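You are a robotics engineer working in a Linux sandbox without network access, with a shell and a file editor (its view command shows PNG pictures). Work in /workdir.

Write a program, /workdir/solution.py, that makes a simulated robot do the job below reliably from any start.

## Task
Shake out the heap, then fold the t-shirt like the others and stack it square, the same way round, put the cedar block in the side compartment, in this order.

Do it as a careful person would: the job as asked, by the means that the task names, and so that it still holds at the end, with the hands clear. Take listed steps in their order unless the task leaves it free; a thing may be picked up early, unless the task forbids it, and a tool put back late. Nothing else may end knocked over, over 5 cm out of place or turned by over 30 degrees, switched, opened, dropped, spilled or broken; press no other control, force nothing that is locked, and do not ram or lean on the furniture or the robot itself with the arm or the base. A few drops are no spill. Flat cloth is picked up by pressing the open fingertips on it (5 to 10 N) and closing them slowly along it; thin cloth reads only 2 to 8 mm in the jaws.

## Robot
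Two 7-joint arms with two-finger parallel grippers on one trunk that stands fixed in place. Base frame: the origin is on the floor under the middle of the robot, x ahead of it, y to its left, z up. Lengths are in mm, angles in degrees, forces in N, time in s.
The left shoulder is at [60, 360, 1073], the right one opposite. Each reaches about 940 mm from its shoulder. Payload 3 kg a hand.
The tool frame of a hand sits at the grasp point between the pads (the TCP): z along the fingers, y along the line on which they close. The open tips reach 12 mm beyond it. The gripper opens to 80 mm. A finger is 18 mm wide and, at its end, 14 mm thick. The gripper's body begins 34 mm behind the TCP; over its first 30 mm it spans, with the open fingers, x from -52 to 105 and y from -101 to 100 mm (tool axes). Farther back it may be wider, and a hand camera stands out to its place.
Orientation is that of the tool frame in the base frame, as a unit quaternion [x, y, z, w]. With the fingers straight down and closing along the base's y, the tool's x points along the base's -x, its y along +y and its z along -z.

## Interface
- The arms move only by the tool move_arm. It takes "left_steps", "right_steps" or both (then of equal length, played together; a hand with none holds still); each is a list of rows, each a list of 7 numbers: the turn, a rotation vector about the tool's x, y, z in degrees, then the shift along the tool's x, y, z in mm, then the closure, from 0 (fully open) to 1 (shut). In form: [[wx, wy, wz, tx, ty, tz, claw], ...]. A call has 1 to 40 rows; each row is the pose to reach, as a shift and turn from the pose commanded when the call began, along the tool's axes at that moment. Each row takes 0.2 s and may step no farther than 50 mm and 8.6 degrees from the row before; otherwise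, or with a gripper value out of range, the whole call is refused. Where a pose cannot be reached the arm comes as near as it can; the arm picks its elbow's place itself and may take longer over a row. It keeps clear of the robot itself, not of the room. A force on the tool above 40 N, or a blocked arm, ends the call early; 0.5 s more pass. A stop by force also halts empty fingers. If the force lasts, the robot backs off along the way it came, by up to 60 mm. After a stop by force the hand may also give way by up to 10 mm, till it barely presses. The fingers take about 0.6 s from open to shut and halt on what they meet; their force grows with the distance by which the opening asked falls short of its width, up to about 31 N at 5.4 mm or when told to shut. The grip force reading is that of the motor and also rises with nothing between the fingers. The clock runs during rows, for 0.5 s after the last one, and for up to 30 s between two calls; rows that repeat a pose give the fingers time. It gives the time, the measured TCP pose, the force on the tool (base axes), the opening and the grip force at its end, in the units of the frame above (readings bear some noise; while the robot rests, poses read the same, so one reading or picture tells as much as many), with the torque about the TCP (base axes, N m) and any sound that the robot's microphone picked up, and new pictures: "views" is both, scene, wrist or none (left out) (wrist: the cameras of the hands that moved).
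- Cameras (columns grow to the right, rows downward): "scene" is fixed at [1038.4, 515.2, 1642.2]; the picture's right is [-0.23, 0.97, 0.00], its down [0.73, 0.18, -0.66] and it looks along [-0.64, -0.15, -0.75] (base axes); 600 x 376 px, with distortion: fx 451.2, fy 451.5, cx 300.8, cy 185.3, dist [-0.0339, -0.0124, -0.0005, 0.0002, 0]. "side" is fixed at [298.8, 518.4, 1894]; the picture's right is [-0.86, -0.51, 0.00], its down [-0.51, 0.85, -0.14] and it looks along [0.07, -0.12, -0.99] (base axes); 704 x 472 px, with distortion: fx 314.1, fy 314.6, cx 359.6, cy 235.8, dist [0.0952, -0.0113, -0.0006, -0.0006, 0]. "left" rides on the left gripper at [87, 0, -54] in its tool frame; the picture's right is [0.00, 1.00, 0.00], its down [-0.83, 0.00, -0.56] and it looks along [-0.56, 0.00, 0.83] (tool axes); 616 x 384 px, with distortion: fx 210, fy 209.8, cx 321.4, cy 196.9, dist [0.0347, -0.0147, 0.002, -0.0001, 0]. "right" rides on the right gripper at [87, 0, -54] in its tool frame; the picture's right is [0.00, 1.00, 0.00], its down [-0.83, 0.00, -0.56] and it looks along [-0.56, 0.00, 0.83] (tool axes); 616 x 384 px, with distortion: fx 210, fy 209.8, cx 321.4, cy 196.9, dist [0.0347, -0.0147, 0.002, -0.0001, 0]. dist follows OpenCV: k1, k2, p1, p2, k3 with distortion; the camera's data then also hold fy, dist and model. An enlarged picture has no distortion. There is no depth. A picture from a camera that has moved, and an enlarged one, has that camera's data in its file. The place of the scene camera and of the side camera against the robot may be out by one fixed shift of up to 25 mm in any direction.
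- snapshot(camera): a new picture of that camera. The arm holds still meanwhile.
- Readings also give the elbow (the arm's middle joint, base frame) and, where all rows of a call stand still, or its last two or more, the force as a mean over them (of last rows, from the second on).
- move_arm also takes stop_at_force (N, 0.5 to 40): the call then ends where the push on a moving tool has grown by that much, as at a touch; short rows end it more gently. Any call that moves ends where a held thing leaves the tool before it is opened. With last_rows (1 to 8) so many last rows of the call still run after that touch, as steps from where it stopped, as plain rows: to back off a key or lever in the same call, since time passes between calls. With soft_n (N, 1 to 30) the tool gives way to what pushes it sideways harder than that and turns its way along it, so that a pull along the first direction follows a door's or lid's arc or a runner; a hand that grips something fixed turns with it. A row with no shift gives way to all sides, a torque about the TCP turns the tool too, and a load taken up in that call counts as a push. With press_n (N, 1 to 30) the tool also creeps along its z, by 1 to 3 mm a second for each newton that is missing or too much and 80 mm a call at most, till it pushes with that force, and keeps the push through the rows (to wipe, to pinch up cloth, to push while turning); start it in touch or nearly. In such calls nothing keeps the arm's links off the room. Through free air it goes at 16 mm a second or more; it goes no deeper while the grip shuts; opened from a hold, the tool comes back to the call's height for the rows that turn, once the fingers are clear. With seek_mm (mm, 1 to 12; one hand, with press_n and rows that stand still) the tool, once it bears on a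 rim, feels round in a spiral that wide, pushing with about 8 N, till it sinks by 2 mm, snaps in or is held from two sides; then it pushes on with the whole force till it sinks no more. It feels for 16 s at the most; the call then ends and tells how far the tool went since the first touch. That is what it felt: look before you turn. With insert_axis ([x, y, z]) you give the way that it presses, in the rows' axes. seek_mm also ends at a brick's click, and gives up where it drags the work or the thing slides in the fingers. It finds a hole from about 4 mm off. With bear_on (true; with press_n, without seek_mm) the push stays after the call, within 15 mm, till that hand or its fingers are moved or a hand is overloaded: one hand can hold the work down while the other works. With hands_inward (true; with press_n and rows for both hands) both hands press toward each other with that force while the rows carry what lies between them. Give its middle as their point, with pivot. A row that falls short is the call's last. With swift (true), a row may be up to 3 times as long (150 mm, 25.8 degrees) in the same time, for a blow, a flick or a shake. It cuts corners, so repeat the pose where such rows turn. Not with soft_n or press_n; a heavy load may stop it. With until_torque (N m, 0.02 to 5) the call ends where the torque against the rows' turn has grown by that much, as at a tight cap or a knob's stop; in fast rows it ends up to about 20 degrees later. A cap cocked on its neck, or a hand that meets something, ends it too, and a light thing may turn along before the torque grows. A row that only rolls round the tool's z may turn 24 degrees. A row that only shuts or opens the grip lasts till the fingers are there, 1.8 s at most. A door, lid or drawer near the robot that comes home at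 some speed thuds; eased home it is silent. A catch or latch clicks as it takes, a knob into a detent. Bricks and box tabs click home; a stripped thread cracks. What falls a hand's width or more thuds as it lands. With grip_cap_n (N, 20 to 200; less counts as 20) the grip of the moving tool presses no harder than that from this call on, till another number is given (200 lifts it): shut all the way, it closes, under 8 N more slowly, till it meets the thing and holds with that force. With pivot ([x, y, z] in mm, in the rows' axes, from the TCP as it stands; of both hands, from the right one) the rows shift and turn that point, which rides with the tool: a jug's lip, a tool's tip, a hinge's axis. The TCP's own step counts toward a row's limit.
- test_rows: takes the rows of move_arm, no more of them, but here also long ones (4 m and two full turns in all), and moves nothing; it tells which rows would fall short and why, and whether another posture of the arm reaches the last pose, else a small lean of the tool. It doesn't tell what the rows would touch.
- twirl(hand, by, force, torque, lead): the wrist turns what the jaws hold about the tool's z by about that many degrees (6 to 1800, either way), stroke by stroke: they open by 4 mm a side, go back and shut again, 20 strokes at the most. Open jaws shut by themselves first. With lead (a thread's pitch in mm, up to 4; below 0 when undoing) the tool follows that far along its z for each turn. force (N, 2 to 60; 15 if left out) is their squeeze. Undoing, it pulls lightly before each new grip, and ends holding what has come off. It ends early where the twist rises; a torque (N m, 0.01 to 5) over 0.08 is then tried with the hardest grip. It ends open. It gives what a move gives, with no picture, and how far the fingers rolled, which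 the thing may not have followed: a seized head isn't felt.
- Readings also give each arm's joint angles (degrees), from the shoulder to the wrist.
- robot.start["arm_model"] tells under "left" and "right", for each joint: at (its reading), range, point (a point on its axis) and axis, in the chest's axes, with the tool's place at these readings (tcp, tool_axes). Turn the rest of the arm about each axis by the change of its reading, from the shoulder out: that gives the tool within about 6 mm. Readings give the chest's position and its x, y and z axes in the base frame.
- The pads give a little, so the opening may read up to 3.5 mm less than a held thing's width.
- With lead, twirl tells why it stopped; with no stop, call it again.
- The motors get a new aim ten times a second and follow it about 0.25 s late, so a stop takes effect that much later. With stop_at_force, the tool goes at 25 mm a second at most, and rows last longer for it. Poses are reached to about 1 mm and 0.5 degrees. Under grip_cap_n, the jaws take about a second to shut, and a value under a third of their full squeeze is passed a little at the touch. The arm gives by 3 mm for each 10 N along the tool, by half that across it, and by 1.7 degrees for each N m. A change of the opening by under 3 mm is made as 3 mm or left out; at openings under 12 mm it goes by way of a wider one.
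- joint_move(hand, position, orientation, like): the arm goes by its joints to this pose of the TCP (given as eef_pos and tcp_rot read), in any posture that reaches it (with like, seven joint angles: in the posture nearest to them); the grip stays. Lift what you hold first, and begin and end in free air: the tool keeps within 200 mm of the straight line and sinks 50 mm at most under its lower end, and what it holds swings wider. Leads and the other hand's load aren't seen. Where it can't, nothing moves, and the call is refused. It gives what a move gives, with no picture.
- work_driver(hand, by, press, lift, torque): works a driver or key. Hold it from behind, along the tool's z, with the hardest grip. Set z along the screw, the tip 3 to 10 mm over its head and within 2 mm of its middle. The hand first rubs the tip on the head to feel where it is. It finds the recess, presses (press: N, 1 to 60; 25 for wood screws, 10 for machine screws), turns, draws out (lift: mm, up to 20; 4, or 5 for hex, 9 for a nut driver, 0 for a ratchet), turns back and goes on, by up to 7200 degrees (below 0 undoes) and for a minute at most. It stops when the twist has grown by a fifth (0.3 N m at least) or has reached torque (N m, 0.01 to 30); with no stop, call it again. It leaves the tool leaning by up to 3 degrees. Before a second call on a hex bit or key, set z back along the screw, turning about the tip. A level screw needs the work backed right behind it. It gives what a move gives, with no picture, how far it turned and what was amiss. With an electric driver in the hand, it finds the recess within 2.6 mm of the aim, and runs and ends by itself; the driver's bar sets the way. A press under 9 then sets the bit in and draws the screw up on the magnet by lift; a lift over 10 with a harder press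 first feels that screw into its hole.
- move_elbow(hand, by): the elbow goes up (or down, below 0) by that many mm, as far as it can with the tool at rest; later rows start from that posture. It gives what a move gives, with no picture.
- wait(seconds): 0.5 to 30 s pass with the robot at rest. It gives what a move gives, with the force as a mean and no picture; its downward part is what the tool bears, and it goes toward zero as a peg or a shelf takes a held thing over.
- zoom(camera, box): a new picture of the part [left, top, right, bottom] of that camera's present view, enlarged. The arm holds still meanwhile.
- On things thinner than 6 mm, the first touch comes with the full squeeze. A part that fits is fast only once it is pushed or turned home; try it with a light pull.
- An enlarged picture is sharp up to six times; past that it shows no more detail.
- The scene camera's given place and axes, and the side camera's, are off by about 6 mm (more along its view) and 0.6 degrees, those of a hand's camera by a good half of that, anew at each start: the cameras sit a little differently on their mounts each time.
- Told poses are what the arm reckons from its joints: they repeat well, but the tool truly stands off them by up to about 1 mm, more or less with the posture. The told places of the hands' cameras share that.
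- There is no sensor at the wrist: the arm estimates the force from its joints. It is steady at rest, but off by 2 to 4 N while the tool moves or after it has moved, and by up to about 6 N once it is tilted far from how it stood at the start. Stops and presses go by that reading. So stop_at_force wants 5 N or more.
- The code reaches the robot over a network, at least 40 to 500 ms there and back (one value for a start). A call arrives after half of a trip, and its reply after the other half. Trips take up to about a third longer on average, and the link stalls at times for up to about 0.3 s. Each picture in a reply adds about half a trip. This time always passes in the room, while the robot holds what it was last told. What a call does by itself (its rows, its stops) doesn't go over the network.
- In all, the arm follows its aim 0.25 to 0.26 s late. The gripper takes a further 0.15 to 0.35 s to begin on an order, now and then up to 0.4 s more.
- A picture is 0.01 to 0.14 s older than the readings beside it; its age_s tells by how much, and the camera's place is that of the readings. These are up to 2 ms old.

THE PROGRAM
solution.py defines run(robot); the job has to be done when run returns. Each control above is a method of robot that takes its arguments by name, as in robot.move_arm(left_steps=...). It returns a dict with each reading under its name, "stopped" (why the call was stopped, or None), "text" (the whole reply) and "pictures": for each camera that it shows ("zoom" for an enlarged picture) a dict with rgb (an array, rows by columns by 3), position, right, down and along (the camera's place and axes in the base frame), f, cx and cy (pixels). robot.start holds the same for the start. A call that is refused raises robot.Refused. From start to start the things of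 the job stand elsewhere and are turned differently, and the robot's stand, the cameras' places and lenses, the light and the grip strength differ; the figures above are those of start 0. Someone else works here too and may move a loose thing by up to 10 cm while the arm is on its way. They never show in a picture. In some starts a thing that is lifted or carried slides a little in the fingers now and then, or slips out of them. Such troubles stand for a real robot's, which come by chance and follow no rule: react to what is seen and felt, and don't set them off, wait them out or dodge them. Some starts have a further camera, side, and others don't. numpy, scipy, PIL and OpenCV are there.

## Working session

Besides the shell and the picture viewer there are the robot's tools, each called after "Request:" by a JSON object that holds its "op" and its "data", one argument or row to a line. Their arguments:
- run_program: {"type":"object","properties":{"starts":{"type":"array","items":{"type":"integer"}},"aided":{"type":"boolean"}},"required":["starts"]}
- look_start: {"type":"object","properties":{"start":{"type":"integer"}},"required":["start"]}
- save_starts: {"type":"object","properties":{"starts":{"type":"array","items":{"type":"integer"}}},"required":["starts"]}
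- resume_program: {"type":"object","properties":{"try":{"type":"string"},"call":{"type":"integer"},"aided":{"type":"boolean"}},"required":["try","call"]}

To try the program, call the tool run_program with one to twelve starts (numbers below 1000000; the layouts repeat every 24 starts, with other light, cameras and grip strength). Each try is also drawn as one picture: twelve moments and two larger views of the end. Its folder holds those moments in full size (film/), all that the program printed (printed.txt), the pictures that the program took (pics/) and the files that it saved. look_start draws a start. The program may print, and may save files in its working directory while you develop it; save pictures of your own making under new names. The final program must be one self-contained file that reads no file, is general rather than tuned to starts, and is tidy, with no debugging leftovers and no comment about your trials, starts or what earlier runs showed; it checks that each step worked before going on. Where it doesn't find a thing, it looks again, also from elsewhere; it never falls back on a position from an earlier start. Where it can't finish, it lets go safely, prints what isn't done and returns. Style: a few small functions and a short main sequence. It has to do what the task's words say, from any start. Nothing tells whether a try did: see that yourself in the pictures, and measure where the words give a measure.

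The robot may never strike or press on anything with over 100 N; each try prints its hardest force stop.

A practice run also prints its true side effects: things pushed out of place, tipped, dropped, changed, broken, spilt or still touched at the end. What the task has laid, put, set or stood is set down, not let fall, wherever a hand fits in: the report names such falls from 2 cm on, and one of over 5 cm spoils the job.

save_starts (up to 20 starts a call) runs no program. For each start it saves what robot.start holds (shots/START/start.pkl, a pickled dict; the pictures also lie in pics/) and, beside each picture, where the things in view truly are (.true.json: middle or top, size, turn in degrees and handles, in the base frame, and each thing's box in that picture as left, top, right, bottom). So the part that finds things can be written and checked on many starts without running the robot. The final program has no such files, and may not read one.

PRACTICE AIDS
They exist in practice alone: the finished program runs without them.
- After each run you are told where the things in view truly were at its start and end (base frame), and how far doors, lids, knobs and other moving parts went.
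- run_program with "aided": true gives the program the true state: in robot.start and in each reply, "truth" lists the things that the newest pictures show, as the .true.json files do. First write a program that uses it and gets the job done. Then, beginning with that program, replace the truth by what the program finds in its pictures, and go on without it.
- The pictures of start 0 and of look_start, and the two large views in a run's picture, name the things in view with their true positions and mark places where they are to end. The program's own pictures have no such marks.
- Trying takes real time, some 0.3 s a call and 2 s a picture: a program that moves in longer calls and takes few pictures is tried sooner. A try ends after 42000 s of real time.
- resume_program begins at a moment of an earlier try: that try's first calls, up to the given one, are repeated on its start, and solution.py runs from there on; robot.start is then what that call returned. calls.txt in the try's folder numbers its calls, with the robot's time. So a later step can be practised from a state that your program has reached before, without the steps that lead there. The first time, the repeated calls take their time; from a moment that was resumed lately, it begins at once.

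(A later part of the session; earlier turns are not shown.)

```bash
cd /workdir; wc -l dev/*.py | tail -30; sed -n 1,420p dev/job.py
```

```text
   286 dev/core_old.py
    48 dev/d1.py
    18 dev/d2.py
    30 dev/dbg.py
    19 dev/e1.py
    28 dev/e2.py
    57 dev/e3.py
    91 dev/e4.py
    43 dev/e5.py
    40 dev/e6.py
    22 dev/e7.py
    48 dev/ex.py
    24 dev/g1.py
   721 dev/job.py
   552 dev/job_014.py
   571 dev/job_016.py
   698 dev/job_018.py
   698 dev/job_019.py
    27 dev/kin.py
    78 dev/lib0.py
    53 dev/p1.py
   218 dev/see.py
   165 dev/see_014.py
   219 dev/see_016.py
   218 dev/see_018.py
   218 dev/see_019.py
    12 dev/w.py
    22 dev/w19.py
    30 dev/w20t.py
  6765 total


# ---------------------------------------------------------------- the table

class Bench:
    """What is known of the table and the things on it, and the arms that work there.

    `hanger` is the site of a shoulder of the shirt, heading out of the cloth, or None while none is known.
    """

    def __init__(self, arms, nearer):
        self.arms, self.hanger = arms, None
        self.rest = {h: viewing(h, above((640 - nearer, (400 - nearer) * SIDE[h]), 0), 480, 0) for h in HANDS}
        self.lookouts = {"left": pose(self.rest["left"][:3], 85, 5 * way(85)), "right": viewing("right", above((680, 0), 0), 480, 0)}
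        self.look_round()
        self.map_table()
        pile = self.patch("red")
        hand = nearest_hand(pile)
        self.rest[hand] = viewing(hand, above(pile, 0), 440)
        self.photograph(self.rest)
        self.map_table()
        pile = self.patch("red")
        picture = arms.photo(hand, above(pile, TRAY_HEIGHT), 260)
        self.home = self.tray = find_tray(picture, pile, range(0, 360, 3))
        pile = find_pile(picture, self.tray)
        self.pile_spot = (*spot_of(self.tray, pile), wrap(pile[2] - self.tray[2]))
        self.shirt, self.block = self.patch("yellow"), self.likeliest_block()
        self.map_room()
        note("bench", self.home, pile, self.shirt, self.block)

    def photograph(self, poses):
        self.arms.move({h: [q] for h, q in poses.items()}, step=100)
        self.pictures += [self.arms.photo(h) for h in poses]
        self.plans = [Plan(picture, above((500, 100), 0), (700, 1200), 4) for picture in self.pictures]

    def look_round(self):
        """Take new pictures of the whole table from several places."""
        self.pictures = []
        for hand in reversed(HANDS):
            self.withdraw(hand)
        for poses in (self.rest, self.lookouts):
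            self.photograph(poses)

    def map_table(self):
        """Work out where the table top lies and where it is bare."""
        self.plan = self.plans[0]
        self.near = np.minimum(*(radius(h, self.plan.xy) for h in HANDS)) < 950
        bare = np.any([bare_wood(plan) for plan in self.plans], 0)
        heap = max((largest(plan.yellow & self.near, 6) for plan in self.plans), key=np.sum)
        labels, _ = ndimage.label(bare)
        overlap = np.bincount(labels[bare & convex_hull(largest(bare) | heap)], minlength=labels.max() + 1)
        self.bare = bare & ((overlap > 0.2 * np.bincount(labels.ravel())) | (overlap > 1000))[labels]
        self.inland = distance_inside(convex_hull(self.bare), self.plan.cell)

    def patch(self, colour):
        """The middle of the largest patch of a colour on the table within reach."""
        patches = [largest(getattr(plan, colour) & self.near & (self.inland > -100), 6) for plan in self.plans]
        patches = [self.plan.xy[p].mean(0) for p in patches if p.sum() > max(0.6 * max(map(np.sum, patches)), 900)]
        if not patches:
            raise Failure(f"no {colour} shirt is to be seen")
        return np.median(patches, 0)

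    def likeliest_block(self):
        finds = []
        for picture in self.pictures:
            plan = Plan(picture, above((600, 100), BLOCK[2]), (400, 800), 3.5)
            allowed = (self.depth(plan.xy) > 10) & (norm(plan.xy - picture["position"][:2]) < 550)
            finds.append(find_block(plan, allowed & (outside(self.tray, *TRAY_AREA, plan.xy) > 12), range(0, 180, 10)))
        note("blocks", *[(round(float(s), 2), site) for s, site in finds])
        return max(finds, key=lambda find: sum(max(s, 0) for s, site in finds if norm(site[:2] - find[1][:2]) < 25) + find[0])[1]

    def map_room(self):
        """Work out how far each place is from the things that stay; the heap and the tray do not count."""
        xy = self.plan.xy
        heap = np.sum([plan.yellow for plan in self.plans], 0) >= 0.5 * np.maximum(np.sum([plan.seen for plan in self.plans], 0), 1)
        heap = ndimage.binary_dilation(largest(heap & (norm(xy - self.shirt) < 250)), iterations=6)
        taken = (self.inland > 12) & ~self.bare & ~heap & (outside(self.home, *TRAY_AREA, xy) > 30)
        taken = ndimage.binary_opening(taken) | (outside(self.block, (-35, 35), (-17, 17), xy) < 4)
        self.clear = distance_inside(~taken, self.plan.cell)

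    def depth(self, points):
        """How far points lie inside the table's edge."""
        return self.plan.value(self.inland, points)

    def room(self, points, tray=True):
        """How far points lie from other things; an overlap counts fourfold."""
        room = self.plan.value(self.clear, points)
        for site in (self.home, self.tray) if tray else ():
            room = np.minimum(room, outside(site, *TRAY_AREA, points))
        return np.minimum(room, 4 * room)

    def leeway(self, hand, points):
        """How far points lie from the other hand's arm at its rest."""
        arm = np.linspace(SHOULDER[OTHER[hand]][:2], self.rest[OTHER[hand]][:2], 7)
        return norm(points[..., None, :] - arm).min(-1)

    def level(self, point):
        """The height of the cloth at a point: on the table or on the pile."""
        return 8 + PILE_HEIGHT * (outside(self.tray, *TRAY_AREA, point[None, :2])[0] < -15)

    def hindrance(self, hand, points, level):
        """By how much points are too far off, too near the table's edge or too near other things to be gripped."""
        shortfalls = radius(hand, points) - 812, 25 - self.depth(points), 45 - self.room(points, tray=level < TRAY_HEIGHT)
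        return np.maximum(shortfalls, 0).max(0)

    def check_clear(self, point, level):
        if self.room(point[None], tray=False)[0] < -20 and level < TRAY_HEIGHT:
            raise Failure("something else stands where the shirt seems to be")

    def pile(self, tray):
        return site_at(tray, *self.pile_spot)

    def withdraw(self, hand):
        if not self.arms.holds(hand) and norm(self.arms[hand][:3] - self.rest[hand][:3]) > 20:
            self.arms.go(hand, self.rest[hand])

    def look(self, point, size, height, hand=None):
        """An enlarged picture of a circle round a point, from above."""
        hand = hand or min(HANDS, key=lambda h: norm(self.rest[h][:2] - point[:2]))
        self.withdraw(OTHER[hand])
        with suppress(Failure):
            self.arms.go(hand, viewing(hand, above(point, height), max(300, 1.7 * size)))
        return self.arms.photo(hand, above(point, height), size)


def nearest_hand(point):
    return min(HANDS, key=lambda h: radius(h, point))


def study_table(arms):
    for nearer in (0, 60):
        with suppress(Failure):
            return Bench(arms, nearer)
    return Bench(arms, 120)


# ---------------------------------------------------------------- choosing where to work

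def best_sites(margins, count=1):
    """The sites that keep all of margins(*sites) widest."""
    random = np.random.default_rng(0)
    sites = random.uniform([250, -800, -180], [950, 900, 180], (4000 * count ** 2, count, 3))
    for spread in 0.8 ** np.arange(16):
        narrowest = np.array([m.reshape(len(sites), -1).min(1) for m in margins(*sites.swapaxes(0, 1))])
        order = np.argsort(np.logaddexp.reduce(-narrowest / 12, 0))[:80]
        best, margin = sites[order[0]], narrowest[:, order[0]]
        sites = np.vstack([sites[order], np.repeat(sites[order], 12, 0) + random.normal(size=(960, count, 3)) * spread * [60, 60, 20]])
    note("site", best.ravel(), np.round(margin).astype(int))
    return best


def reach(hand, points, limit, least=380):
    """How far points lie within a hand's reach, and not too near either shoulder."""
    return np.min([limit - radius(hand, points), radius(hand, points) - least, radius(OTHER[hand], points) - 235], 0)


def apart(left, right):
    """How far each of two hands at these points keeps to its own side of the other's arm."""
    margins = []
    for hand, own, other in (("left", left, right), ("right", right, left)):
        out, offset = unit(own - SHOULDER[hand][:2]), other - own
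        margins.append(SIDE[hand] * (offset[..., 0] * out[..., 1] - offset[..., 1] * out[..., 0])
                       + np.maximum((offset * out).sum(-1), 0))
    return np.minimum(*margins)


def plan_trail(bench, holder, taker, run):
    """Where one hand can draw the shirt out, for itself or the other to take the trailing tip."""
    held_up = taker == "left"

    def margins(site):
        tip, end = places(site, [(10, 0), (50, 0)] if held_up else [(50, 0), (140, 0)]), place(site, run)
        yield from (reach(holder, site[..., :2], 900), reach(holder, end, 900 if held_up else 880), reach(taker, tip, 810))
        yield from (bench.room(places(site, grid((-45, run) if held_up else (0, run + 50), (-70, 70)))), bench.depth(tip) - 50)
        yield bench.depth(end) + 60 if held_up else 2 * (bench.depth(places(site, [(120, 0), (run, 0)])) - 90)
        yield bench.leeway(holder, places(site, [(0, 0), (150, 0)])) - 220
        if holder == "right":
            yield apart(tip[..., 0, :], end) - 120 if held_up else 55 - 70 * way(site[..., 2])[..., 1]
    return best_sites(margins)[0]


def plan_run_up(bench, hand, site):
    """Where a hand can begin to drag the shirt toward a site: as far off and as straight behind it as there is room."""
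    def worth(turn, length):
        entry = site_at(site, 0, turn=turn)
        start, lane = place(entry, -length), places(entry, grid((-length, 0), (-50, 50)))
        room = min(bench.room(lane, tray=False).min(), reach(hand, start, 900, 280), bench.leeway(hand, start) - 215, 0)
        return room + (length - abs(turn)) / 10
    turn, length = max(product(range(-60, 61, 20), (0, 50, 100, 150)), key=lambda option: worth(*option))
    note("run-up", turn, length, round(worth(turn, length)))
    return place(site_at(site, 0, turn=turn), -length)


def plan_spread(bench, side, gap, run, cloth, pinches):
    """Where both hands can lay the shirt down along a site, the left one on the given side of it."""
    def margins(site):
        tracks = {h: places(site, [(0, side * SIDE[h] * gap / 2), (run, side * SIDE[h] * gap / 2)]) for h in HANDS}
        yield from (reach(h, tracks[h], np.array([915, 900 if run < 300 else 865])) for h in HANDS)
        yield from (apart(*tracks.values()) - 120, bench.room(places(site, cloth)), bench.depth(places(site, cloth)) + 60)
        for hand, spot in pinches.items():
            yield from (reach(hand, place(site, *spot), 810), bench.depth(place(site, *spot)) - 45)
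    return best_sites(margins)[0]


def tray_margins(bench, tray, strip):
    """The margins of a site for the tray: a free way there, firm support, and the pile within reach of both hands."""
    points = places(tray, grid(*TRAY_AREA))
    for share in (0, 0.25, 0.5, 0.75):
        on_its_way = points + share * (places(bench.home, grid(*TRAY_AREA)) - points)
        yield np.minimum(bench.room(on_its_way, tray=False), 2 * outside(strip, *STRIP_AREA, on_its_way))
    yield 2 * outside(tray, *TRAY_AREA, places(strip, grid(*STRIP_AREA)))
    yield from (3 * (bench.depth(tray[..., :2]) - 68), 3 * (70 - abs(wrap(tray[..., 2] - bench.home[2]))))
    yield reach(nearest_hand(bench.home), place(tray, TRAY_WALL), 780, 255)
    laying = {h: places(bench.pile(tray), [(ahead, SIDE[h] * LIFT_GAP / 2) for ahead in LAYING]) for h in HANDS}
    yield from (reach(h, laying[h], np.array([925, 900]), 315) for h in HANDS)
    yield apart(*laying.values()) - 30


def plan_strip(bench):
    """Where to fold the strip, so that the tray can come near enough to take it."""
    def margins(strip, tray):
        points = places(strip, grid(*STRIP_AREA))
        yield from (bench.room(points), (bench.depth(points) + 110) / 2.5)
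        yield 2 * (bench.depth(places(strip, [(0, -55), (0, 55), (200, -55), (200, 55)])) - 25)
        folding = {h: places(strip, [(195 * SIDE[h], 85), (195 * SIDE[h], -110)]) for h in HANDS}
        lifting = {h: place(strip, 0, 103 * SIDE[h]) for h in HANDS}
        for h in HANDS:
            yield from (reach(h, folding[h], np.array([870, 922]), 330), 1.5 * reach(h, lifting[h], 795))
        yield from (apart(*folding.values()) - 90, apart(*lifting.values()) - 80)
        yield from tray_margins(bench, tray, strip)
    return best_sites(margins, 2)[0]


# ---------------------------------------------------------------- handling cloth

def pinch(arms, poses, thickness=1.5, elbow_out=0):
    """Press the open fingertips on cloth and close them along it; once more, wider, if they catch less than a thickness."""
    for hand, q in poses.items():
        arms.go(hand, shifted(q, -130 * rotation(q)[:, 2]), elbow_out)
    for push, least in ((8, thickness), (10, 0.6)):
        arms.move({h: [q] for h, q in poses.items()}, step=35)
        if any(arms[h][2] > q[2] + 7 for h, q in poses.items()):
            raise Failure("a finger came down on something hard")
        shares = [0, *np.linspace(0, 1, round(11 - 10 * min(q[6] for q in poses.values()))), 1]
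        if arms.play({h: [shifted(arms[h], (*way(q[3]) * 0.6 * (row % 2), 0), np.interp(share, (0, 1), (q[6], SHUT)))
                          for row, share in enumerate(shares)] for h, q in poses.items()}, press_n=push):
            arms.grip(poses, SHUT)
        poses = {h: shifted(q, claw=max(q[6] - 0.12, OPEN)) for h, q in poses.items() if not arms.holds(h, least)}
        if not poses:
            return
        arms.grip(poses, float(min(q[6] for q in poses.values())))
    raise Failure("the fingers caught no cloth")


def check_hold(arms, hands):
    if not all(arms.holds(h) for h in hands):
        raise Failure("the shirt slipped from the fingers")


def shake(arms, hands):
    arms.move({h: [shifted(arms[h], (0, 0, -90 * low)) for low in (1, 1, 0, 0) * 2] for h in hands}, step=100)
    check_hold(arms, hands)


def held_line(arms):
    """The middle between the hands, the heading from the right one to the left one, and their distance."""
    left, right = arms["left"][:3], arms["right"][:3]
    return (left + right)[:2] / 2, heading(left - right), norm(left - right)


def carry(arms, stops, across, gap, floor=0, tilt=0, **options):
    """Move both hands through (middle, height) stops, a gap apart along the heading `across`."""
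    here, now, _ = held_line(arms)
    turn = wrap(across - now)
    height = (arms["left"][2] + arms["right"][2]) / 2 - TABLE
    shares = np.linspace(0, 1, int(abs(turn) / 20) + 2)[1:]
    stops = ([(here + s * (stops[0][0] - here), height + s * (stops[0][1] - height), s * turn) for s in shares]
             + [(middle, height, turn) for middle, height in stops[1:]])
    goals = {h: [] for h in HANDS}
    for middle, height, turned in stops:
        outward = {h: SIDE[h] * way(now + turned) for h in HANDS}
        for _ in range(3):
            points = {h: above(middle + outward[h] * gap / 2, height) for h in HANDS}
            poses = {h: reaching(h, points[h], arms[h][3] + turned, floor, -tilt * outward[h]) for h in HANDS}
            middle = middle + sum(poses[h][:2] - points[h][:2] for h in HANDS)
        for h in HANDS:
            goals[h].append(poses[h])
    arms.move(goals, **options)
    check_hold(arms, HANDS)


def hang_out(arms, middle, across, height, shortest, longest):
    """Raise what both hands hold, bring it over a place, pull it taut and shake it. Returns its taut length."""
    here, now, gap = held_line(arms)
    gap, length = min(gap, longest - 40) - 10, 0
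    carry(arms, [(here, height)], now, gap)
    carry(arms, [(middle, height)], across, gap)
    for _ in range(4):
        carry(arms, [(middle, height)], across, longest, stop_at_force=6)
        before, length = length, held_line(arms)[2]
        note("taut", round(gap), round(length))
        carry(arms, [(middle, height)], across, length - 10)
        if not before + 8 < length < shortest:
            break
    shake(arms, HANDS)
    return length


def lay_down(arms, site, hang, low):
    """Lay what hangs between both hands down along a site, its lower edge first."""
    _, across, gap = held_line(arms)
    carry(arms, [(site[:2], hang + 10)] + [(site[:2], hang)] * 2 + [(place(site, hang - low), low)], across, gap - 5, step=35)


def trail(bench, hand, taker, hang, stops):
    """Lift the shirt with one hand, shake it, and drag it from a height through (ahead, height) stops.

    Its lowest tip trails behind. Returns the site that the stops count from.
    """
    arms, run = bench.arms, stops[-1][0]
    site = plan_trail(bench, hand, taker, run)
    start, yaw = plan_run_up(bench, hand, site), azimuth(hand, site)
    bench.withdraw(OTHER[hand])
    arms.move({hand: [reaching(hand, above(arms[hand], 570), arms[hand][3])]})
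    shake(arms, [hand])
    arms.move({hand: [reaching(hand, above(start, height), yaw) for height in (565, hang, hang)]})
    bench.shirt = place(site, 0.7 * run)
    arms.move({hand: [reaching(hand, above(place(site, ahead), height), yaw) for ahead, height in stops]}, step=40)
    check_hold(arms, [hand])
    return site


def put_down(bench, hand, hang=470):
    """Shake the shirt with the hand that holds it, drag it straight and let go. Returns the site of its lowest tip."""
    site = trail(bench, hand, "right", hang, [(150, hang - 80), (350, max(hang - 215, 30)), (350, 30)])
    bench.arms.let_go([hand])
    return site_at(site, 120, turn=180)


def take_edge(bench, hand, site, lane=200):
    """Pinch the shirt just inside its foremost point in a lane along a site; farther in if that catches nothing."""
    level = bench.level(site)
    for size in (32, 55):
        cloth = Cloth(bench.look(site, 200, level, hand), above(site, level), 300)
        bench.shirt = cloth.points.mean(0)
        ahead, aside = spots_of(site, cloth.outline)
        edge = cloth.outline[np.argmax(ahead - 2 * np.maximum(abs(aside) - lane, 0) - 3 * bench.hindrance(hand, cloth.outline, level))]
        point = cloth.inside(edge, size)
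        note("tip", hand, point, size, bench.hindrance(hand, edge[None], level))
        bench.check_clear(point, level)
        out = azimuth(hand, point)
        closing = 90 + (out if size < 40 else heading(edge - point))
        with suppress(Failure):
            return pinch(bench.arms, {hand: gripping(hand, above(point, level + 16), closing, out)})
    raise Failure("the edge of the shirt could not be picked up")


def hand_for(point):
    return "right" if radius("right", point) < 800 else nearest_hand(point)


def locate_shirt(bench):
    """The points that the shirt covers, seen from above it."""
    for _ in range(4):
        level, before = bench.level(bench.shirt) + 17, bench.shirt
        try:
            points = Cloth(bench.look(before, 300, level, hand_for(before)), above(before, level), 420).points
        except Failure:
            bench.look_round()
            bench.shirt = bench.patch("yellow")
            continue
        bench.shirt = points.mean(0)
        if norm(before - bench.shirt) < 150:
            return points
    raise Failure("the shirt does not stay where it is seen")


def grab_heap(bench):
    """Take hold of the shirt by its middle. Returns the hand, and how far the shirt will hang down from it."""
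    arms, points = bench.arms, locate_shirt(bench)
    hand, level = hand_for(bench.shirt), bench.level(bench.shirt)
    point = points[np.argmin(norm(points - bench.shirt) + 5 * bench.hindrance(hand, points, level))]
    bench.check_clear(point, level)
    out = azimuth(hand, point)
    q = shifted(gripping(hand, above(point, level + 34), out + 90, out), claw=OPEN)
    bench.withdraw(OTHER[hand])
    arms.go(hand, shifted(q, (0, 0, 100)))
    arms.move({hand: [shifted(q, (0, 0, 40))]})
    arms.move({hand: [q]}, stop_at_force=8)
    arms.grip([hand], SHUT)
    if not arms.holds(hand, 1.5):
        arms.grip([hand], PINCH)
        pinch(arms, {hand: arms[hand]})
    return hand, min(norm(points - point).max() + 95 + 2 * norm(point - bench.shirt), 470)


# ---------------------------------------------------------------- the tray

def locate_tray(bench):
    """Look where the tray stands. Returns the picture."""
    picture = bench.look(bench.tray, 250, TRAY_HEIGHT, nearest_hand(bench.home))
    bench.tray = find_tray(picture, bench.tray, bench.tray[2] + np.arange(-45, 46, 3))
    return picture


def tray_is_at(bench, site, slack=15):
    return norm(bench.tray[:2] - site[:2]) < slack and abs(wrap(bench.tray[2] - site[2])) < slack / 3


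def push_tray(bench, goal):
    """Take the tray by the outer wall of its side compartment and slide it toward a site."""
    arms, hand, tray = bench.arms, nearest_hand(bench.home), bench.tray
    turn = wrap(goal[2] - tray[2])
    walls = [above(place(site, TRAY_WALL), 21) for site in (tray, goal)]
    start = gripping(hand, walls[0], tray[2], azimuth(hand, walls[0]) - 45 * SIDE[hand] - turn / 2, twist=0)
    end = gripping(hand, walls[1], goal[2], start[3] + turn, twist=0)
    for q, site in ((start, tray), (end, goal)):
        q[4:6] -= 12 * way(site[2])
    arms.go(hand, shifted(start, (0, 0, 110)))
    arms.move({hand: [shifted(start, (0, 0, 25))]})
```

```bash
cd /workdir; sed -n 420,725p dev/job.py
```

```text
    arms.move({hand: [shifted(start, (0, 0, 25))]})
    if not arms.move({hand: [start]}, stop_at_force=10):
        arms.grip([hand], SHUT)
    if arms.holds(hand):
        with suppress(Failure):
            arms.move({hand: [shifted(end, claw=SHUT)]}, step=25)
        bench.tray = goal + (arms[hand] - end)[[0, 1, 3]]
    arms.let_go([hand])


def slide_tray(bench, goal):
    """Bring the tray to a site. Returns the picture that shows it there."""
    for tries_left in (3, 2, 1, 0):
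        picture = locate_tray(bench)
        if tray_is_at(bench, goal):
            return picture
        if tries_left:
            push_tray(bench, goal)
    raise Failure("the tray does not go where it is pushed")


def fetch_pile(bench, fold):
    """Slide the tray to where both hands reach the pile from the strip. Returns the pile's site."""
    locate_tray(bench)
    if not tray_is_at(bench, bench.home, 30):
        bench.home = bench.tray
    picture = slide_tray(bench, best_sites(lambda tray: tray_margins(bench, tray, fold))[0])
    return find_pile(picture, bench.tray)


# ---------------------------------------------------------------- the shirt

def take_corner(bench):
    """Take a hem corner with the right hand: the lowest tip, when the shirt hangs by its middle or by a shoulder."""
    hanger, bench.hanger = bench.hanger, None
    if bench.arms.holds("left"):
        corner = put_down(bench, "left")
    elif hanger is None:
        corner = put_down(bench, *grab_heap(bench))
    else:
        take_edge(bench, hand_for(hanger), hanger, lane=8)
        corner = put_down(bench, hand_for(hanger))
    take_edge(bench, "right", corner)


def lay_flat(bench):
    """Shake the shirt out and lay it flat: from a hem corner by way of the far sleeve to the near shoulder."""
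    arms = bench.arms
    if not arms.holds("right"):
        take_corner(bench)
    bench.hanger = None
    take_edge(bench, "left", site_at(trail(bench, "right", "left", 475, [(60, 460), (330, 210)]), 50, turn=180))
    site = plan_spread(bench, 1, 480, 200, grid((10, 120), (-110, 90)) + grid((120, 210), (-230, 220)), {"left": (45, 30)})
    length = hang_out(arms, place(site, 100), site[2] + 90, 430, 485, 510)
    if length > SLEEVE_SPAN:
        lay_down(arms, site, 325, 125)
        arms.let_go(["left"])
        take_edge(bench, "left", site_at(site, 80, 25, 180), lane=8)
    site = plan_spread(bench, -1, 385, 323, grid((25, 325), (-205, 200)) + grid((-15, 25), (-190, -50)),
                       {"left": (260, -190), "right": (265, 165)})
    gap = hang_out(arms, place(site, 160), site[2] - 90, 470, 365, 430)
    lay_down(arms, site, 345, 22)
    arms.let_go(HANDS)
    bench.shirt = place(site, 170)
    if length < SLEEVE_SPAN:
        bench.hanger = site_at(site, 225, 20 - gap / 2, -90)
        raise Failure("both hem corners came up together")


def inspect_flat(bench):
    """Check that the shirt lies flat, front up. Returns the ends of the line along which its near side is to fold."""
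    picture = bench.look(bench.shirt, 300, 6, "left")
    cloth = Cloth(picture, above(bench.shirt, 6), 400)
    fit, site = find_flat_shirt(picture, above(bench.shirt, 6))
    note("flat", round(fit, 2), site)
    bench.hanger = site_at(site, 165, -145)
    if fit < 0.77:
        raise Failure("the shirt does not lie flat")
    neck = cloth.neck(place(site, 205))
    neck[2] = site[2] + wrap(neck[2] - site[2]) / 2
    front_up = front_band(bench.arms.photo("left", above(place(neck, -30), 6), 110), neck) > 0.027
    bench.hanger = site_at(neck, -40, -145 if front_up else 145)
    if not front_up or abs(wrap(site[2] - 80)) > 52:
        raise Failure("the shirt lies the wrong way round")
    ahead, aside = spots_of(site, cloth.outline)
    far_corner = cloth.outline[np.argmax(-aside - 1.3 * ahead)]
    seam, hem = cloth.outline[spots_of(neck, cloth.outline)[1] > 0], cloth.outline[(ahead < -150) & (aside > 0)]
    if not len(hem) or norm(far_corner - place(site, -200, -145)) > 50:
        raise Failure("the hem does not lie flat")
    top = seam[np.argmin(abs(norm(seam - neck[:2]) - 9 - STRIP_WIDTH / 2))]
    bottom = hem[np.argmin(abs(norm(hem - far_corner) - 139 - STRIP_WIDTH / 2) + 3 * np.maximum(42 - bench.depth(hem), 0))]
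    note("neck", neck, far_corner, round(norm(bottom - far_corner)), spot_of(site, bottom), bench.depth(bottom[None]))
    return {"left": cloth.inside(top, 32), "right": cloth.inside(bottom, 32) + 30 * way(site[2])}


def fold_sides(bench, ends, strip):
    """Lift the flat shirt along a line beside the collar, and lay it down with both sides folded under."""
    arms, along = bench.arms, heading(ends["left"] - ends["right"])
    turn = wrap(strip[2] - along)
    poses = {h: gripping(h, above(ends[h], 24), along + 90, azimuth(h, ends[h]) - 45 * SIDE[h] - turn / 2) for h in HANDS}
    pinch(arms, {**poses, "right": shifted(poses["right"], claw=BROAD)}, thickness=2.85)
    bench.hanger = None
    length = hang_out(arms, strip[:2], strip[2], 440, 368, 405)
    stops = [(315 - 1.5 * STRIP_WIDTH, 345)] * 3 + [(-20 - STRIP_WIDTH / 2, STRIP_WIDTH + 10), (STRIP_WIDTH / 2 - 5, 20)]
    carry(arms, [(place(strip, 0, aside), height) for aside, height in stops], strip[2], length - 15, step=30)
    arms.let_go(HANDS)
    bench.shirt, bench.hanger = strip[:2], site_at(strip, 170, -55, -45)


def inspect_strip(bench, strip):
    """Check that the strip is even, with the collar in its middle. Returns the site of its last fold."""
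    cloth = Cloth(bench.look(place(strip, 25), 250, 12), above(strip, 12), 330)
    site = oblong(cloth.points[spots_of(strip, cloth.points)[0] > -60], strip[2])
    neck = cloth.neck(place(site, spots_of(site, cloth.points)[0].max()))
    fold = site_at(np.array([*neck[:2], site[2]]), -FOLD_LINE)
    fold = site_at(fold, 0, cloth.edges(fold, [0]).mean())
    fold[2] += wrap(heading(neck[:2] - fold[:2]) - site[2]) / 2
    note("strip", fold, "neck", spot_of(fold, neck), round(wrap(neck[2] - fold[2])), np.round(cloth.edges(fold, range(-150, 200, 50)).T).astype(int).tolist())
    edges = cloth.edges(fold, range(0, 151, 50))
    if abs(abs(edges) - STRIP_WIDTH / 2).max() > 18 or np.ptp(edges, axis=1).max() > 188 or abs(spot_of(fold, neck)[1]) > 18:
        raise Failure("the sides are not folded evenly")
    return fold


def fold_onto_pile(bench, fold, pile):
    """Lift the strip by its middle, all layers together, and lay it on the pile with the hem half underneath."""
    arms, top = bench.arms, PILE_HEIGHT + FOLD_LINE
    fold, across = site_at(fold, 0, turn=LIFT_SKEW), pile[2] + 90 + LIFT_SKEW
    pinch(arms, {h: shifted(gripping(h, above(place(fold, 0, SIDE[h] * LIFT_GAP / 2), 30), fold[2], fold[2] - 90 * SIDE[h],
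                                     10, range(LIFT_TILT, 24, 3)), claw=WIDE) for h in HANDS}, thickness=4, elbow_out=30)
    bench.hanger = None
    here, now, gap = held_line(arms)
    first, last = (place(pile, ahead) for ahead in LAYING)
    carry(arms, [(here, 100)], now, gap + 3, tilt=LIFT_TILT, step=25)
    carry(arms, [(here, top + 30)], now, gap + 3, tilt=LIFT_TILT, step=30)
    carry(arms, [(first, top + 25)] * 3, across, gap + 3, tilt=LIFT_TILT, step=30)
    carry(arms, [(first, top + 5)] * 2 + [(last, PILE_HEIGHT + 30)], across, gap + 3, TRAY_HEIGHT, LIFT_TILT, step=25)
    arms.let_go(HANDS)
    bench.shirt = pile[:2]


def inspect_stack(bench, pile):
    """Check the folded shirt's size and edges against the pile's, and that its collar shows in the middle."""
    level = PILE_HEIGHT + 14
    cloth = Cloth(bench.look(pile, 190, level), above(pile, level), 260)
    low, high = np.percentile(spots_of(pile, cloth.points), (0, 100), 1)
    misfit = np.abs([high - low - FOLDED_SIZE, high - FOLDED_SIZE / 2, low + FOLDED_SIZE / 2]).max()
    bulge = abs(np.median(cloth.edges(pile, range(-90, 91, 15)), 0) - (low[1], high[1])).max()
    note("stack", low, high, high - low, "misfit", round(misfit), "bulge", round(bulge), np.round(cloth.edges(pile, range(-90, 91, 45)).T).astype(int).tolist())
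    collar = spot_of(pile, cloth.neck(place(pile, FOLDED_SIZE[0] / 2)))[1]
    note("collar", round(collar))
    if misfit > 24 or bulge > 18 or abs(collar) > 22:
        raise Failure("the folded shirt does not sit square on the pile")


def tidy_up(bench, keep_hold=False):
    """Free the hands and put the tray back. One hand may keep its hold on the shirt for the next try."""
    arms, tray_out = bench.arms, not tray_is_at(bench, bench.home)
    holder = next((h for h in reversed(HANDS) if arms.holds(h) and arms[h][2] > TABLE + 90), None)
    for hand in HANDS:
        if hand != holder and arms.claw[hand] != OPEN:
            arms.let_go([hand])
    if holder and (tray_out or not keep_hold):
        put_down(bench, holder)
    if tray_out:
        stacked = bench.level(bench.shirt) > PILE_HEIGHT
        slide_tray(bench, bench.home)
        if stacked:
            bench.shirt, bench.hanger = bench.pile(bench.tray)[:2], site_at(bench.pile(bench.tray), 70, -55, -45)


def stack_shirt(bench):
    """Shake out, fold and stack the shirt, and begin again from how it lies whenever a check fails."""
    strip = plan_strip(bench)
    for tries_left in reversed(range(10)):
        try:
            tidy_up(bench, keep_hold=True)
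            lay_flat(bench)
            fold_sides(bench, inspect_flat(bench), strip)
            fold = inspect_strip(bench, strip)
            pile = fetch_pile(bench, fold)
            fold_onto_pile(bench, fold, pile)
            return inspect_stack(bench, pile)
        except Failure as failure:
            note("AGAIN", failure, traceback.format_exc().splitlines()[-6:-1:2])
            if not tries_left or bench.arms.reply["time"] > PATIENCE_S:
                raise
            print(f"Beginning the shirt again: {failure}.")


# ---------------------------------------------------------------- the block

def locate_block(bench, hand, height, yaw=None):
    """The block's site from one look at where it was."""
    near = above(bench.block, BLOCK[2])
    bench.arms.go(hand, viewing(hand, near, height, yaw))
    plan = Plan(bench.arms.photo(hand, near, 0.5 * height), near, 0.6 * height, 1.5)
    score, site = find_block(plan, bench.depth(plan.xy) > 0, range(0, 180, 3))
    note("block", round(score, 2), site)
    if score < 0.3:
        raise Failure("the block is not where it was")
    return site


def block_poses(hand, block, goal, floor):
    """Poses that take the block by its ends and set it down, leaning alike: away from the right of the goal site."""
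    for tilt in (-18, 18):
        with suppress(Failure):
            yaw = goal[2] + 90 * np.sign(tilt)
            end = gripping(hand, above(goal, floor + 17), goal[2], yaw, 0, [tilt])
            start = gripping(hand, above(block, 19), block[2], end[3], 0, [tilt])
            if abs(wrap(end[3] - yaw)) < 1:
                return shifted(start, claw=OPEN), shifted(end, claw=SHUT)
    raise Failure("the block is out of reach")


def move_block(bench, hand, goal, floor):
    """Carry the block to a site. Two looks from opposite sides cancel the camera's error."""
    arms = bench.arms
    yaw = block_poses(hand, bench.block, goal, floor)[0][3]
    opposite = min(yaw - 180, yaw + 180, key=lambda y: abs(feasible_yaw(hand, bench.block, y) - y))
    first, second = (locate_block(bench, hand, 210, y) for y in (opposite, yaw))
    if norm(first[:2] - second[:2]) > 20:
        raise Failure("the block has moved")
    bench.block = second + np.array([*(first - second)[:2], wrap(first[2] - second[2], 180)]) / 2
    start, end = block_poses(hand, bench.block, goal, floor)
    arms.move({hand: [shifted(start, (0, 0, 70)), shifted(start, (0, 0, 20))]})
    if arms.move({hand: [start]}, stop_at_force=7):
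        raise Failure("a finger came down on the block")
    arms.grip([hand], SHUT)
    if abs(arms.opening(hand) - BLOCK[0]) > 5:
        raise Failure("the block is not between the fingers")
    arms.move({hand: [shifted(start, (0, 0, 42), SHUT), shifted(end, (0, 0, 44 - floor)), shifted(end, (0, 0, 28))]})
    arms.move({hand: [end]}, stop_at_force=6)
    if arms[hand][2] > end[2] + 9:
        raise Failure("the block met something on its way down")


def block_route(bench):
    """The hand, goal and floor height for the block's next move: into the compartment, or else nearer to it."""
    goal = min((site_at(bench.tray, COMPARTMENT + 3, aside, 90) for aside in (-60, 60)), key=lambda site: norm(site[:2]))
    for hand in sorted(HANDS, key=lambda h: radius(h, goal)):
        with suppress(Failure):
            block_poses(hand, bench.block, goal, TRAY_FLOOR)
            return hand, goal, TRAY_FLOOR
    goal = best_sites(lambda site: [bench.room(site[..., :2]) - 60, bench.depth(site[..., :2]) - 50,
                                    *(reach(h, site[..., :2], 760) for h in HANDS)])[0]
    hand = nearest_hand(bench.block)
    return hand, np.array([*goal[:2], azimuth(hand, goal) + 90]), 0


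def stow_block(bench):
    """Move the block until a look shows it in the side compartment."""
    arms, play = bench.arms, 10
    for _ in range(14):
        hand, goal, floor = block_route(bench)
        bench.withdraw(OTHER[hand])
        before = bench.block
        try:
            bench.block = locate_block(bench, hand, 320)
        except Failure:
            bench.look_round()
            bench.block = bench.likeliest_block()
            continue
        if (abs(spot_of(bench.tray, bench.block) - (COMPARTMENT, 0)) < (play, 115)).all():
            return
        if norm(bench.block[:2] - before[:2]) < 30:
            try:
                move_block(bench, hand, goal, floor)
                play = 18
            except Failure as failure:
                print(f"Beginning the block again: {failure}.")
                play = 10
            if arms.claw[hand] == SHUT:
                bench.block = np.array([*arms[hand][:2], arms[hand][3] + 90])
            arms.grip([hand], OPEN)
    raise Failure("it would not go in")


# ---------------------------------------------------------------- the job

def clear_hands(bench):
    bench.arms.grip(HANDS, OPEN)
    for hand in HANDS:
        bench.withdraw(hand)


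def run(robot):
    try:
        bench = study_table(Arms(robot))
    except Exception as failure:
        print(f"Nothing is done: {failure}.")
        return
    for step, undone in ((stack_shirt, "The t-shirt is not folded and stacked neatly"),
                         (tidy_up, "The tray is not back in its place"),
                         (stow_block, "The cedar block is not in the side compartment"),
                         (clear_hands, "The hands are not clear")):
        try:
            step(bench)
        except Exception as failure:
            note("END", traceback.format_exc()[-500:])
            print(f"{undone}: {failure}.")
```

```bash
cd /workdir; cat dev/see.py; cat dev/dbg.py; cat dev/w.py; cat dev/w19.py; cat build.sh
```

```text
# ---------------------------------------------------------------- seeing

def project(picture, points):
    """Pixel places of points in a picture; far outside it for those behind the camera."""
    ray = np.asarray(points, float) - picture["position"]
    depth = np.maximum(ray @ picture["along"], 1e-3)
    x, y = ray @ picture["right"] / depth, ray @ picture["down"] / depth
    k1, k2, p1, p2 = picture.get("dist", (0, 0, 0, 0))[:4]
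    r = np.minimum(x * x + y * y, 3.2)
    gain = 1 + k1 * r + k2 * r * r
    x, y = x * gain + 2 * p1 * x * y + p2 * (r + 2 * x * x), y * gain + p1 * (r + 2 * y * y) + 2 * p2 * x * y
    return np.stack([picture["cx"] + picture["f"] * x, picture["cy"] + picture.get("fy", picture["f"]) * y], -1)


class Plan:
    """A picture seen square from above, on a level plane: columns run along x, rows along y."""

    def __init__(self, picture, centre, half_size, cell=2.0):
        counts = np.int32(np.ones(2) * half_size / cell)
        self.cell = cell
        self.xy = centre[:2] + cell * np.stack(np.meshgrid(*(np.arange(-n, n + 1) for n in counts)), -1)
        pixels = project(picture, np.dstack([self.xy, np.full(self.xy.shape[:2], centre[2])])).astype(np.float32)
        self.seen = ((pixels > 1) & (pixels < np.array(picture["rgb"].shape[1::-1]) - 2)).all(-1)
        self.rgb = np.float32(cv2.remap(picture["rgb"], pixels, None, cv2.INTER_LINEAR, borderMode=cv2.BORDER_REPLICATE))
        red, green, blue = np.moveaxis(cv2.GaussianBlur(self.rgb, (0, 0), 0.8) + 6, -1, 0)
        self.tint = np.log(green * green / (red * blue))
        self.yellow = self.seen & (self.tint > 0.28) & (red >= green) & (red > 40)
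        self.red = self.seen & (self.tint < -0.25) & (red > 1.45 * green)
        self.wood = (self.seen & (abs(self.tint - 0.04) < 0.22) & (red > 55) & (green > 1.02 * blue)
                     & (red > 1.08 * green) & (red < 2 * green))

    def shade(self, scale):
        """Brightness against the surroundings within so many mm."""
        log = np.log(self.rgb.mean(-1) + 6)
        return np.clip(log - cv2.GaussianBlur(log, (0, 0), scale / self.cell), -0.2, 0.2) * self.seen

    def edges(self):
        """How sharply the colour changes, as a share of itself in a mm."""
        log = cv2.GaussianBlur(np.log(self.rgb + 12), (0, 0), 0.7)
        return np.hypot(*np.gradient(log, axis=(0, 1))).max(-1) / self.cell

    def value(self, image, points):
        cells = (points - self.xy[0, 0]) / self.cell
        return ndimage.map_coordinates(image, [cells[..., 1], cells[..., 0]], order=1, mode="nearest")

    def mean(self, image, pattern, reach, angle):
        """The mean of an image round each cell, weighed by pattern(ahead, leftward), which reaches so many mm."""
        cells = int(reach / self.cell)
        offsets = np.stack(np.meshgrid(*[np.arange(-cells, cells + 1) * self.cell] * 2), -1)
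        weights = np.float32(pattern(offsets @ way(angle), offsets @ way(angle + 90)))
        return cv2.filter2D(np.float32(image), -1, weights / np.abs(weights).sum(), borderType=cv2.BORDER_CONSTANT)

    def match(self, score, angles, allowed):
        """The highest of the images score(angle) on the allowed cells, and its site."""
        best = (-np.inf, np.zeros(3))
        for angle in angles:
            scores = np.where(allowed, score(angle), -np.inf)
            at = np.unravel_index(np.argmax(scores), scores.shape)
            if scores[at] > best[0]:
                best = (scores[at], np.array([*self.xy[at], angle]))
        return best


def largest(mask, trim=1):
    """The largest patch of a mask, without specks."""
    labels, _ = ndimage.label(ndimage.binary_opening(mask, iterations=trim))
    return labels == 1 + np.argmax(np.bincount(labels.ravel(), minlength=2)[1:])


def convex_hull(mask):
    if not mask.any():
        raise Failure("the table is not to be seen")
    return cv2.fillConvexPoly(np.zeros(mask.shape, np.uint8), cv2.convexHull(cv2.findNonZero(np.uint8(mask))), 1) > 0


def bare_wood(plan):
    """Where a picture shows bare table top: smooth wood that is brighter and warmer than the floor."""
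    red, wood = plan.rgb[..., 0], plan.wood & (plan.edges() < 0.017)
    if wood.any():
        wood = ndimage.binary_opening(wood & (red > 0.6 * np.percentile(red[wood], 80)), iterations=2)
    labels, _ = ndimage.label(wood)
    size = np.bincount(labels.ravel())
    warmth = np.bincount(labels.ravel(), (wood * (red - plan.rgb[..., 2])).ravel()) / size
    return wood & (warmth > 0.62 * warmth[size > 2000].max())[labels]


def distance_inside(mask, cell):
    return (ndimage.distance_transform_edt(mask) - ndimage.distance_transform_edt(~mask)) * cell


def oblong(points, angle):
    """The site of the smallest rectangle round points, along the side that is nearest to a heading."""
    middle, _, turn = cv2.minAreaRect(np.float32(points))
    return np.array([*middle, angle + wrap(turn - angle, 90)])


def stripe(distance, width):
    """Weights for a stripe against its two sides."""
    return (1 - (distance / width) ** 2) * np.exp(-(distance / width) ** 2 / 2)


def collar_pattern(ahead, aside):
    """The darker, ribbed band of the front neckline, about the middle of the neck."""
    slope = 104 * aside / 56 ** 2
    return -stripe((ahead + 50 - 52 * (aside / 56) ** 2) / np.hypot(1, slope), 7) * (ahead < -14)


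def shirt_pattern(ahead, aside):
    """The body of a flat shirt, collar ahead, against its surroundings; the sleeves may lie anyhow."""
    top = 205 - 0.27 * abs(abs(aside) - 57)
    out = np.max([abs(aside) - 150, -200 - ahead, ahead - top], 0)
    sleeve = (abs(aside) > 150) & (ahead > 35) & (ahead < top)
    return np.where(out < 0, 1, np.where(sleeve, 0.1, -1.5 * (out < 45)))


def tray_pattern(ahead, aside):
    """The tray's bright rim and the wall of its side compartment, which lies ahead."""
    return (stripe(np.maximum(abs(ahead), abs(aside)) - TRAY_WALL, 4)
            + stripe(ahead - 2 * COMPARTMENT + TRAY_WALL, 4) * (abs(aside) < 135))


class Cloth:
    """The shirt as a picture shows it round a place."""

    def __init__(self, picture, centre, size):
        self.plan = plan = Plan(picture, centre, size, 1.5)
        self.mask = ndimage.binary_fill_holes(largest(plan.yellow, 3))
        if self.mask.sum() < 5500:
            raise Failure("the shirt is not where it was")
        edge = max(cv2.findContours(np.uint8(self.mask), cv2.RETR_EXTERNAL, cv2.CHAIN_APPROX_NONE)[0], key=len)[:, 0]
        self.points, self.outline = plan.xy[self.mask], plan.xy[edge[:, 1], edge[:, 0]]

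    def inside(self, point, size=28):
        """A place for the fingers just inside a point of the outline."""
        return self.points[norm(self.points - point) < size].mean(0)

    def neck(self, near):
        """The site between the two peaks of the collar, heading out of the notch that they flank."""
        hull, sites = np.sort(cv2.convexHull(np.float32(self.outline), returnPoints=False).ravel()), []
        for first, last in zip(hull, np.roll(hull, -1)):
            bay = np.roll(self.outline, -first, 0)[:(last - first) % len(self.outline) + 1]
            site = np.array([*(bay[0] + bay[-1]) / 2, heading(bay[-1] - bay[0]) + 90])
            if 65 < norm(bay[-1] - bay[0]) < 140 and spots_of(site, bay)[0].min() < -6 and norm(site[:2] - near) < 75:
                sites.append(site)
        if not sites:
            raise Failure("the collar does not show")
        return min(sites, key=lambda site: norm(site[:2] - near))

    def edges(self, site, stations):
        """How far to the right and left the shirt reaches at some distances ahead of a site."""
        ahead, aside = spots_of(site, self.points)
        bands = [aside[abs(ahead - station) < 8] for station in stations]
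        return np.array([np.percentile(band, (1, 99)) if len(band) else (0, 0) for band in bands])


def front_band(picture, neck):
    """How plainly the deep, dark neckline of a shirt's front shows behind the neck."""
    plan = Plan(picture, above(neck, 6), 120, 1.5)
    log = np.log(plan.rgb.mean(-1) + 6)
    dark = cv2.GaussianBlur(log, (0, 0), 2.7) - cv2.GaussianBlur(log, (0, 0), 0.8)
    arc = way(np.arange(-60, 61, 3))
    scores = [max(np.median(plan.value(dark, places(neck, arc * (-depth, width) + (0, shift))))
               for width in (40, 45, 50, 55) for shift in (-6, 0, 6)) for depth in range(42, 74, 2)]
    note("band", np.int32(1000 * np.array(scores)))
    return max(scores)


def find_collar(picture, near, angles, colour="yellow"):
    """How plainly a front neckline shows near a point, and its site."""
    plan = Plan(picture, near, 130, 1.5)
    image = plan.shade(15) * ndimage.binary_erosion(ndimage.binary_closing(getattr(plan, colour), iterations=3), iterations=4)
    return plan.match(lambda a: plan.mean(image, collar_pattern, 80, a), angles, norm(plan.xy - near[:2]) < 40)


def find_flat_shirt(picture, near):
    """How well a flat shirt fits what lies round a point, from -1 to 1, and its site."""
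    plan = Plan(picture, near, 420, 5)
    image = np.where(largest(plan.yellow), 1, -1)
    return plan.match(lambda a: plan.mean(image, shirt_pattern, 320, a), range(0, 360, 3), norm(plan.xy - near[:2]) < 120)


def find_tray(picture, near, angles):
    """The tray's site, heading for its side compartment."""
    plan = Plan(picture, above(near, TRAY_HEIGHT), 340)
    image = plan.shade(12)
    for _ in range(2):
        score, site = plan.match(lambda a: plan.mean(image, tray_pattern, 230, a), angles, norm(plan.xy - near[:2]) < 150)
        angles = site[2] + np.arange(-2, 2.1, 0.5)
    note("tray", round(score, 3), site)
    if score < 0.04:
        raise Failure("the tray is not where it was")
    return site


def find_pile(picture, tray):
    """The site of the pile's top shirt, heading for its collar."""
    plan = Plan(picture, above(tray, PILE_HEIGHT - 6), 240, 1.5)
    points = plan.xy[largest(plan.red, 3)]
    if len(points) < 9000:
        raise Failure("the pile is not on the tray")
    ends = [oblong(points, tray[2] + turn) for turn in (90, -90)]
    return max(ends, key=lambda end: find_collar(picture, above(place(end, 92), PILE_HEIGHT - 6), [end[2]], "red")[0])


def find_block(plan, allowed, angles):
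    """How much like the block the likest thing is, and its site: a reddish, wooden oblong with an edge all round."""
    edge, redness = np.minimum(plan.edges() * 25, 1), np.clip(-plan.tint, -0.2, 0.15)

    def score(angle):
        def mean(image, zone):
            return plan.mean(image, lambda a, b: zone(a, b, np.maximum(abs(a) - BLOCK[0] / 2, abs(b) - BLOCK[1] / 2)), 55, angle)
        sides = [mean(edge, lambda a, b, out: np.exp(-(out / 2.5) ** 2) * (norm(np.dstack([(a - x) / 30, (b - y) / 14])) < 1))
                 for x, y in ((45, 0), (-45, 0), (0, 17), (0, -17))]
        return ((np.min(sides, 0) + np.mean(sides, 0)) / 2 - 2 * mean(edge + ~plan.wood, lambda a, b, out: out < -6)
                + 3 * (mean(redness, lambda a, b, out: out < -3) - mean(redness, lambda a, b, out: abs(out - 9) < 5)))
    return plan.match(score, angles, allowed & (ndimage.distance_transform_edt(plan.wood) * plan.cell > 9))


# ---------------------------------------------------------------- development aids
import os, pickle, time, traceback
np.set_printoptions(precision=1, suppress=True, linewidth=200)
LOG = open('log.txt', 'a')
def note(*a):
    LOG.write(' '.join(str(x) for x in a).replace('np.float32','').replace('np.float64','').replace('array','') + '\n'); LOG.flush()
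try: START = int(os.getcwd().split('start')[-1].split('_')[0])
except ValueError: START = -1
FILM = True
class Spy:
    def __init__(s, robot):
        s.r = robot; s.start = robot.start; s.Refused = robot.Refused; s.n = 0; s.truth = {}; s.t0 = time.time()
    def __getattr__(s, name):
        def call(**k):
            s.n += 1
            rows = k.get('left_steps') or k.get('right_steps') or []
            if name == 'move_arm' and FILM and len(rows) > 2 and 'press_n' not in k and any(k.get(h + '_steps', [[0]])[0][-1] == 1 for h in HANDS): k['views'] = 'scene'
            r = getattr(s.r, name)(**k)
            for t in r.get('truth') or []: s.truth[t['name']] = t
            if r.get('pictures'):
                if 'views' not in k: pickle.dump({k2: v for k2, v in r.items()}, open(f'{s.n:03d}_{k.get("camera", "m")}{"z" if name == "zoom" else ""}.pkl', 'wb'))
                t = next((t for t in r.get('truth') or [] if t['name'] == 'yellow t-shirt'), None)
                note(f'  #{s.n} {name} {k.get("camera")}', *([np.int32(t['own_corners']).tolist(), np.int32(t['neck']), t['lies_open'], t['top_z']] if t else []))
            if 'left_eef_pos' in r:
                rows = len(k.get('left_steps') or k.get('right_steps') or [])
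                note(f'  #{s.n} t={r["time"]} ({time.time() - s.t0:.0f}) {rows or name}', *[f'{h[0].upper()}{np.round(r[h + "_eef_pos"]).astype(int)} F{np.round(r[h + "_ft_force"]).astype(int)} o{r[h + "_opening"]} j{np.round(r[h + "_joint angles"]).astype(int)}' for h in HANDS if h + '_steps' in k or k.get('hand') == h], (r['stopped'] or '')[:110], *[l[:160] for l in r['text'].splitlines() if 'short' in l or 'thud' in l or 'sound' in l])
            return r
        return call


PATIENCE_S = 450
_run = run
_print = print
def print(*a):
    note('PRINT', *a); _print(*a)
def run(robot):
    try:
        _run(Spy(robot))
    except Exception:
        note('CRASH', traceback.format_exc()); _print(traceback.format_exc()[-600:])


PATIENCE_S = 620
_run = run
_print = print
_inspect_stack = inspect_stack
FORCED = []
def inspect_stack(bench, pile):
    _inspect_stack(bench, pile)
    note('STACK OK', bench.arms.reply['time'])
    if not FORCED and bench.arms.reply['time'] < 360:
        FORCED.append(1)
        raise Failure('forced')
def stow_block(bench):
    pass
def print(*a):
    note('PRINT', *a); _print(*a)
def run(robot):
    try:
        _run(Spy(robot))
    except Exception:
        note('CRASH', traceback.format_exc()); _print(traceback.format_exc()[-600:])
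cd /workdir; cat dev/core.py dev/see.py dev/dbg.py dev/job.py $1 > solution.py
```

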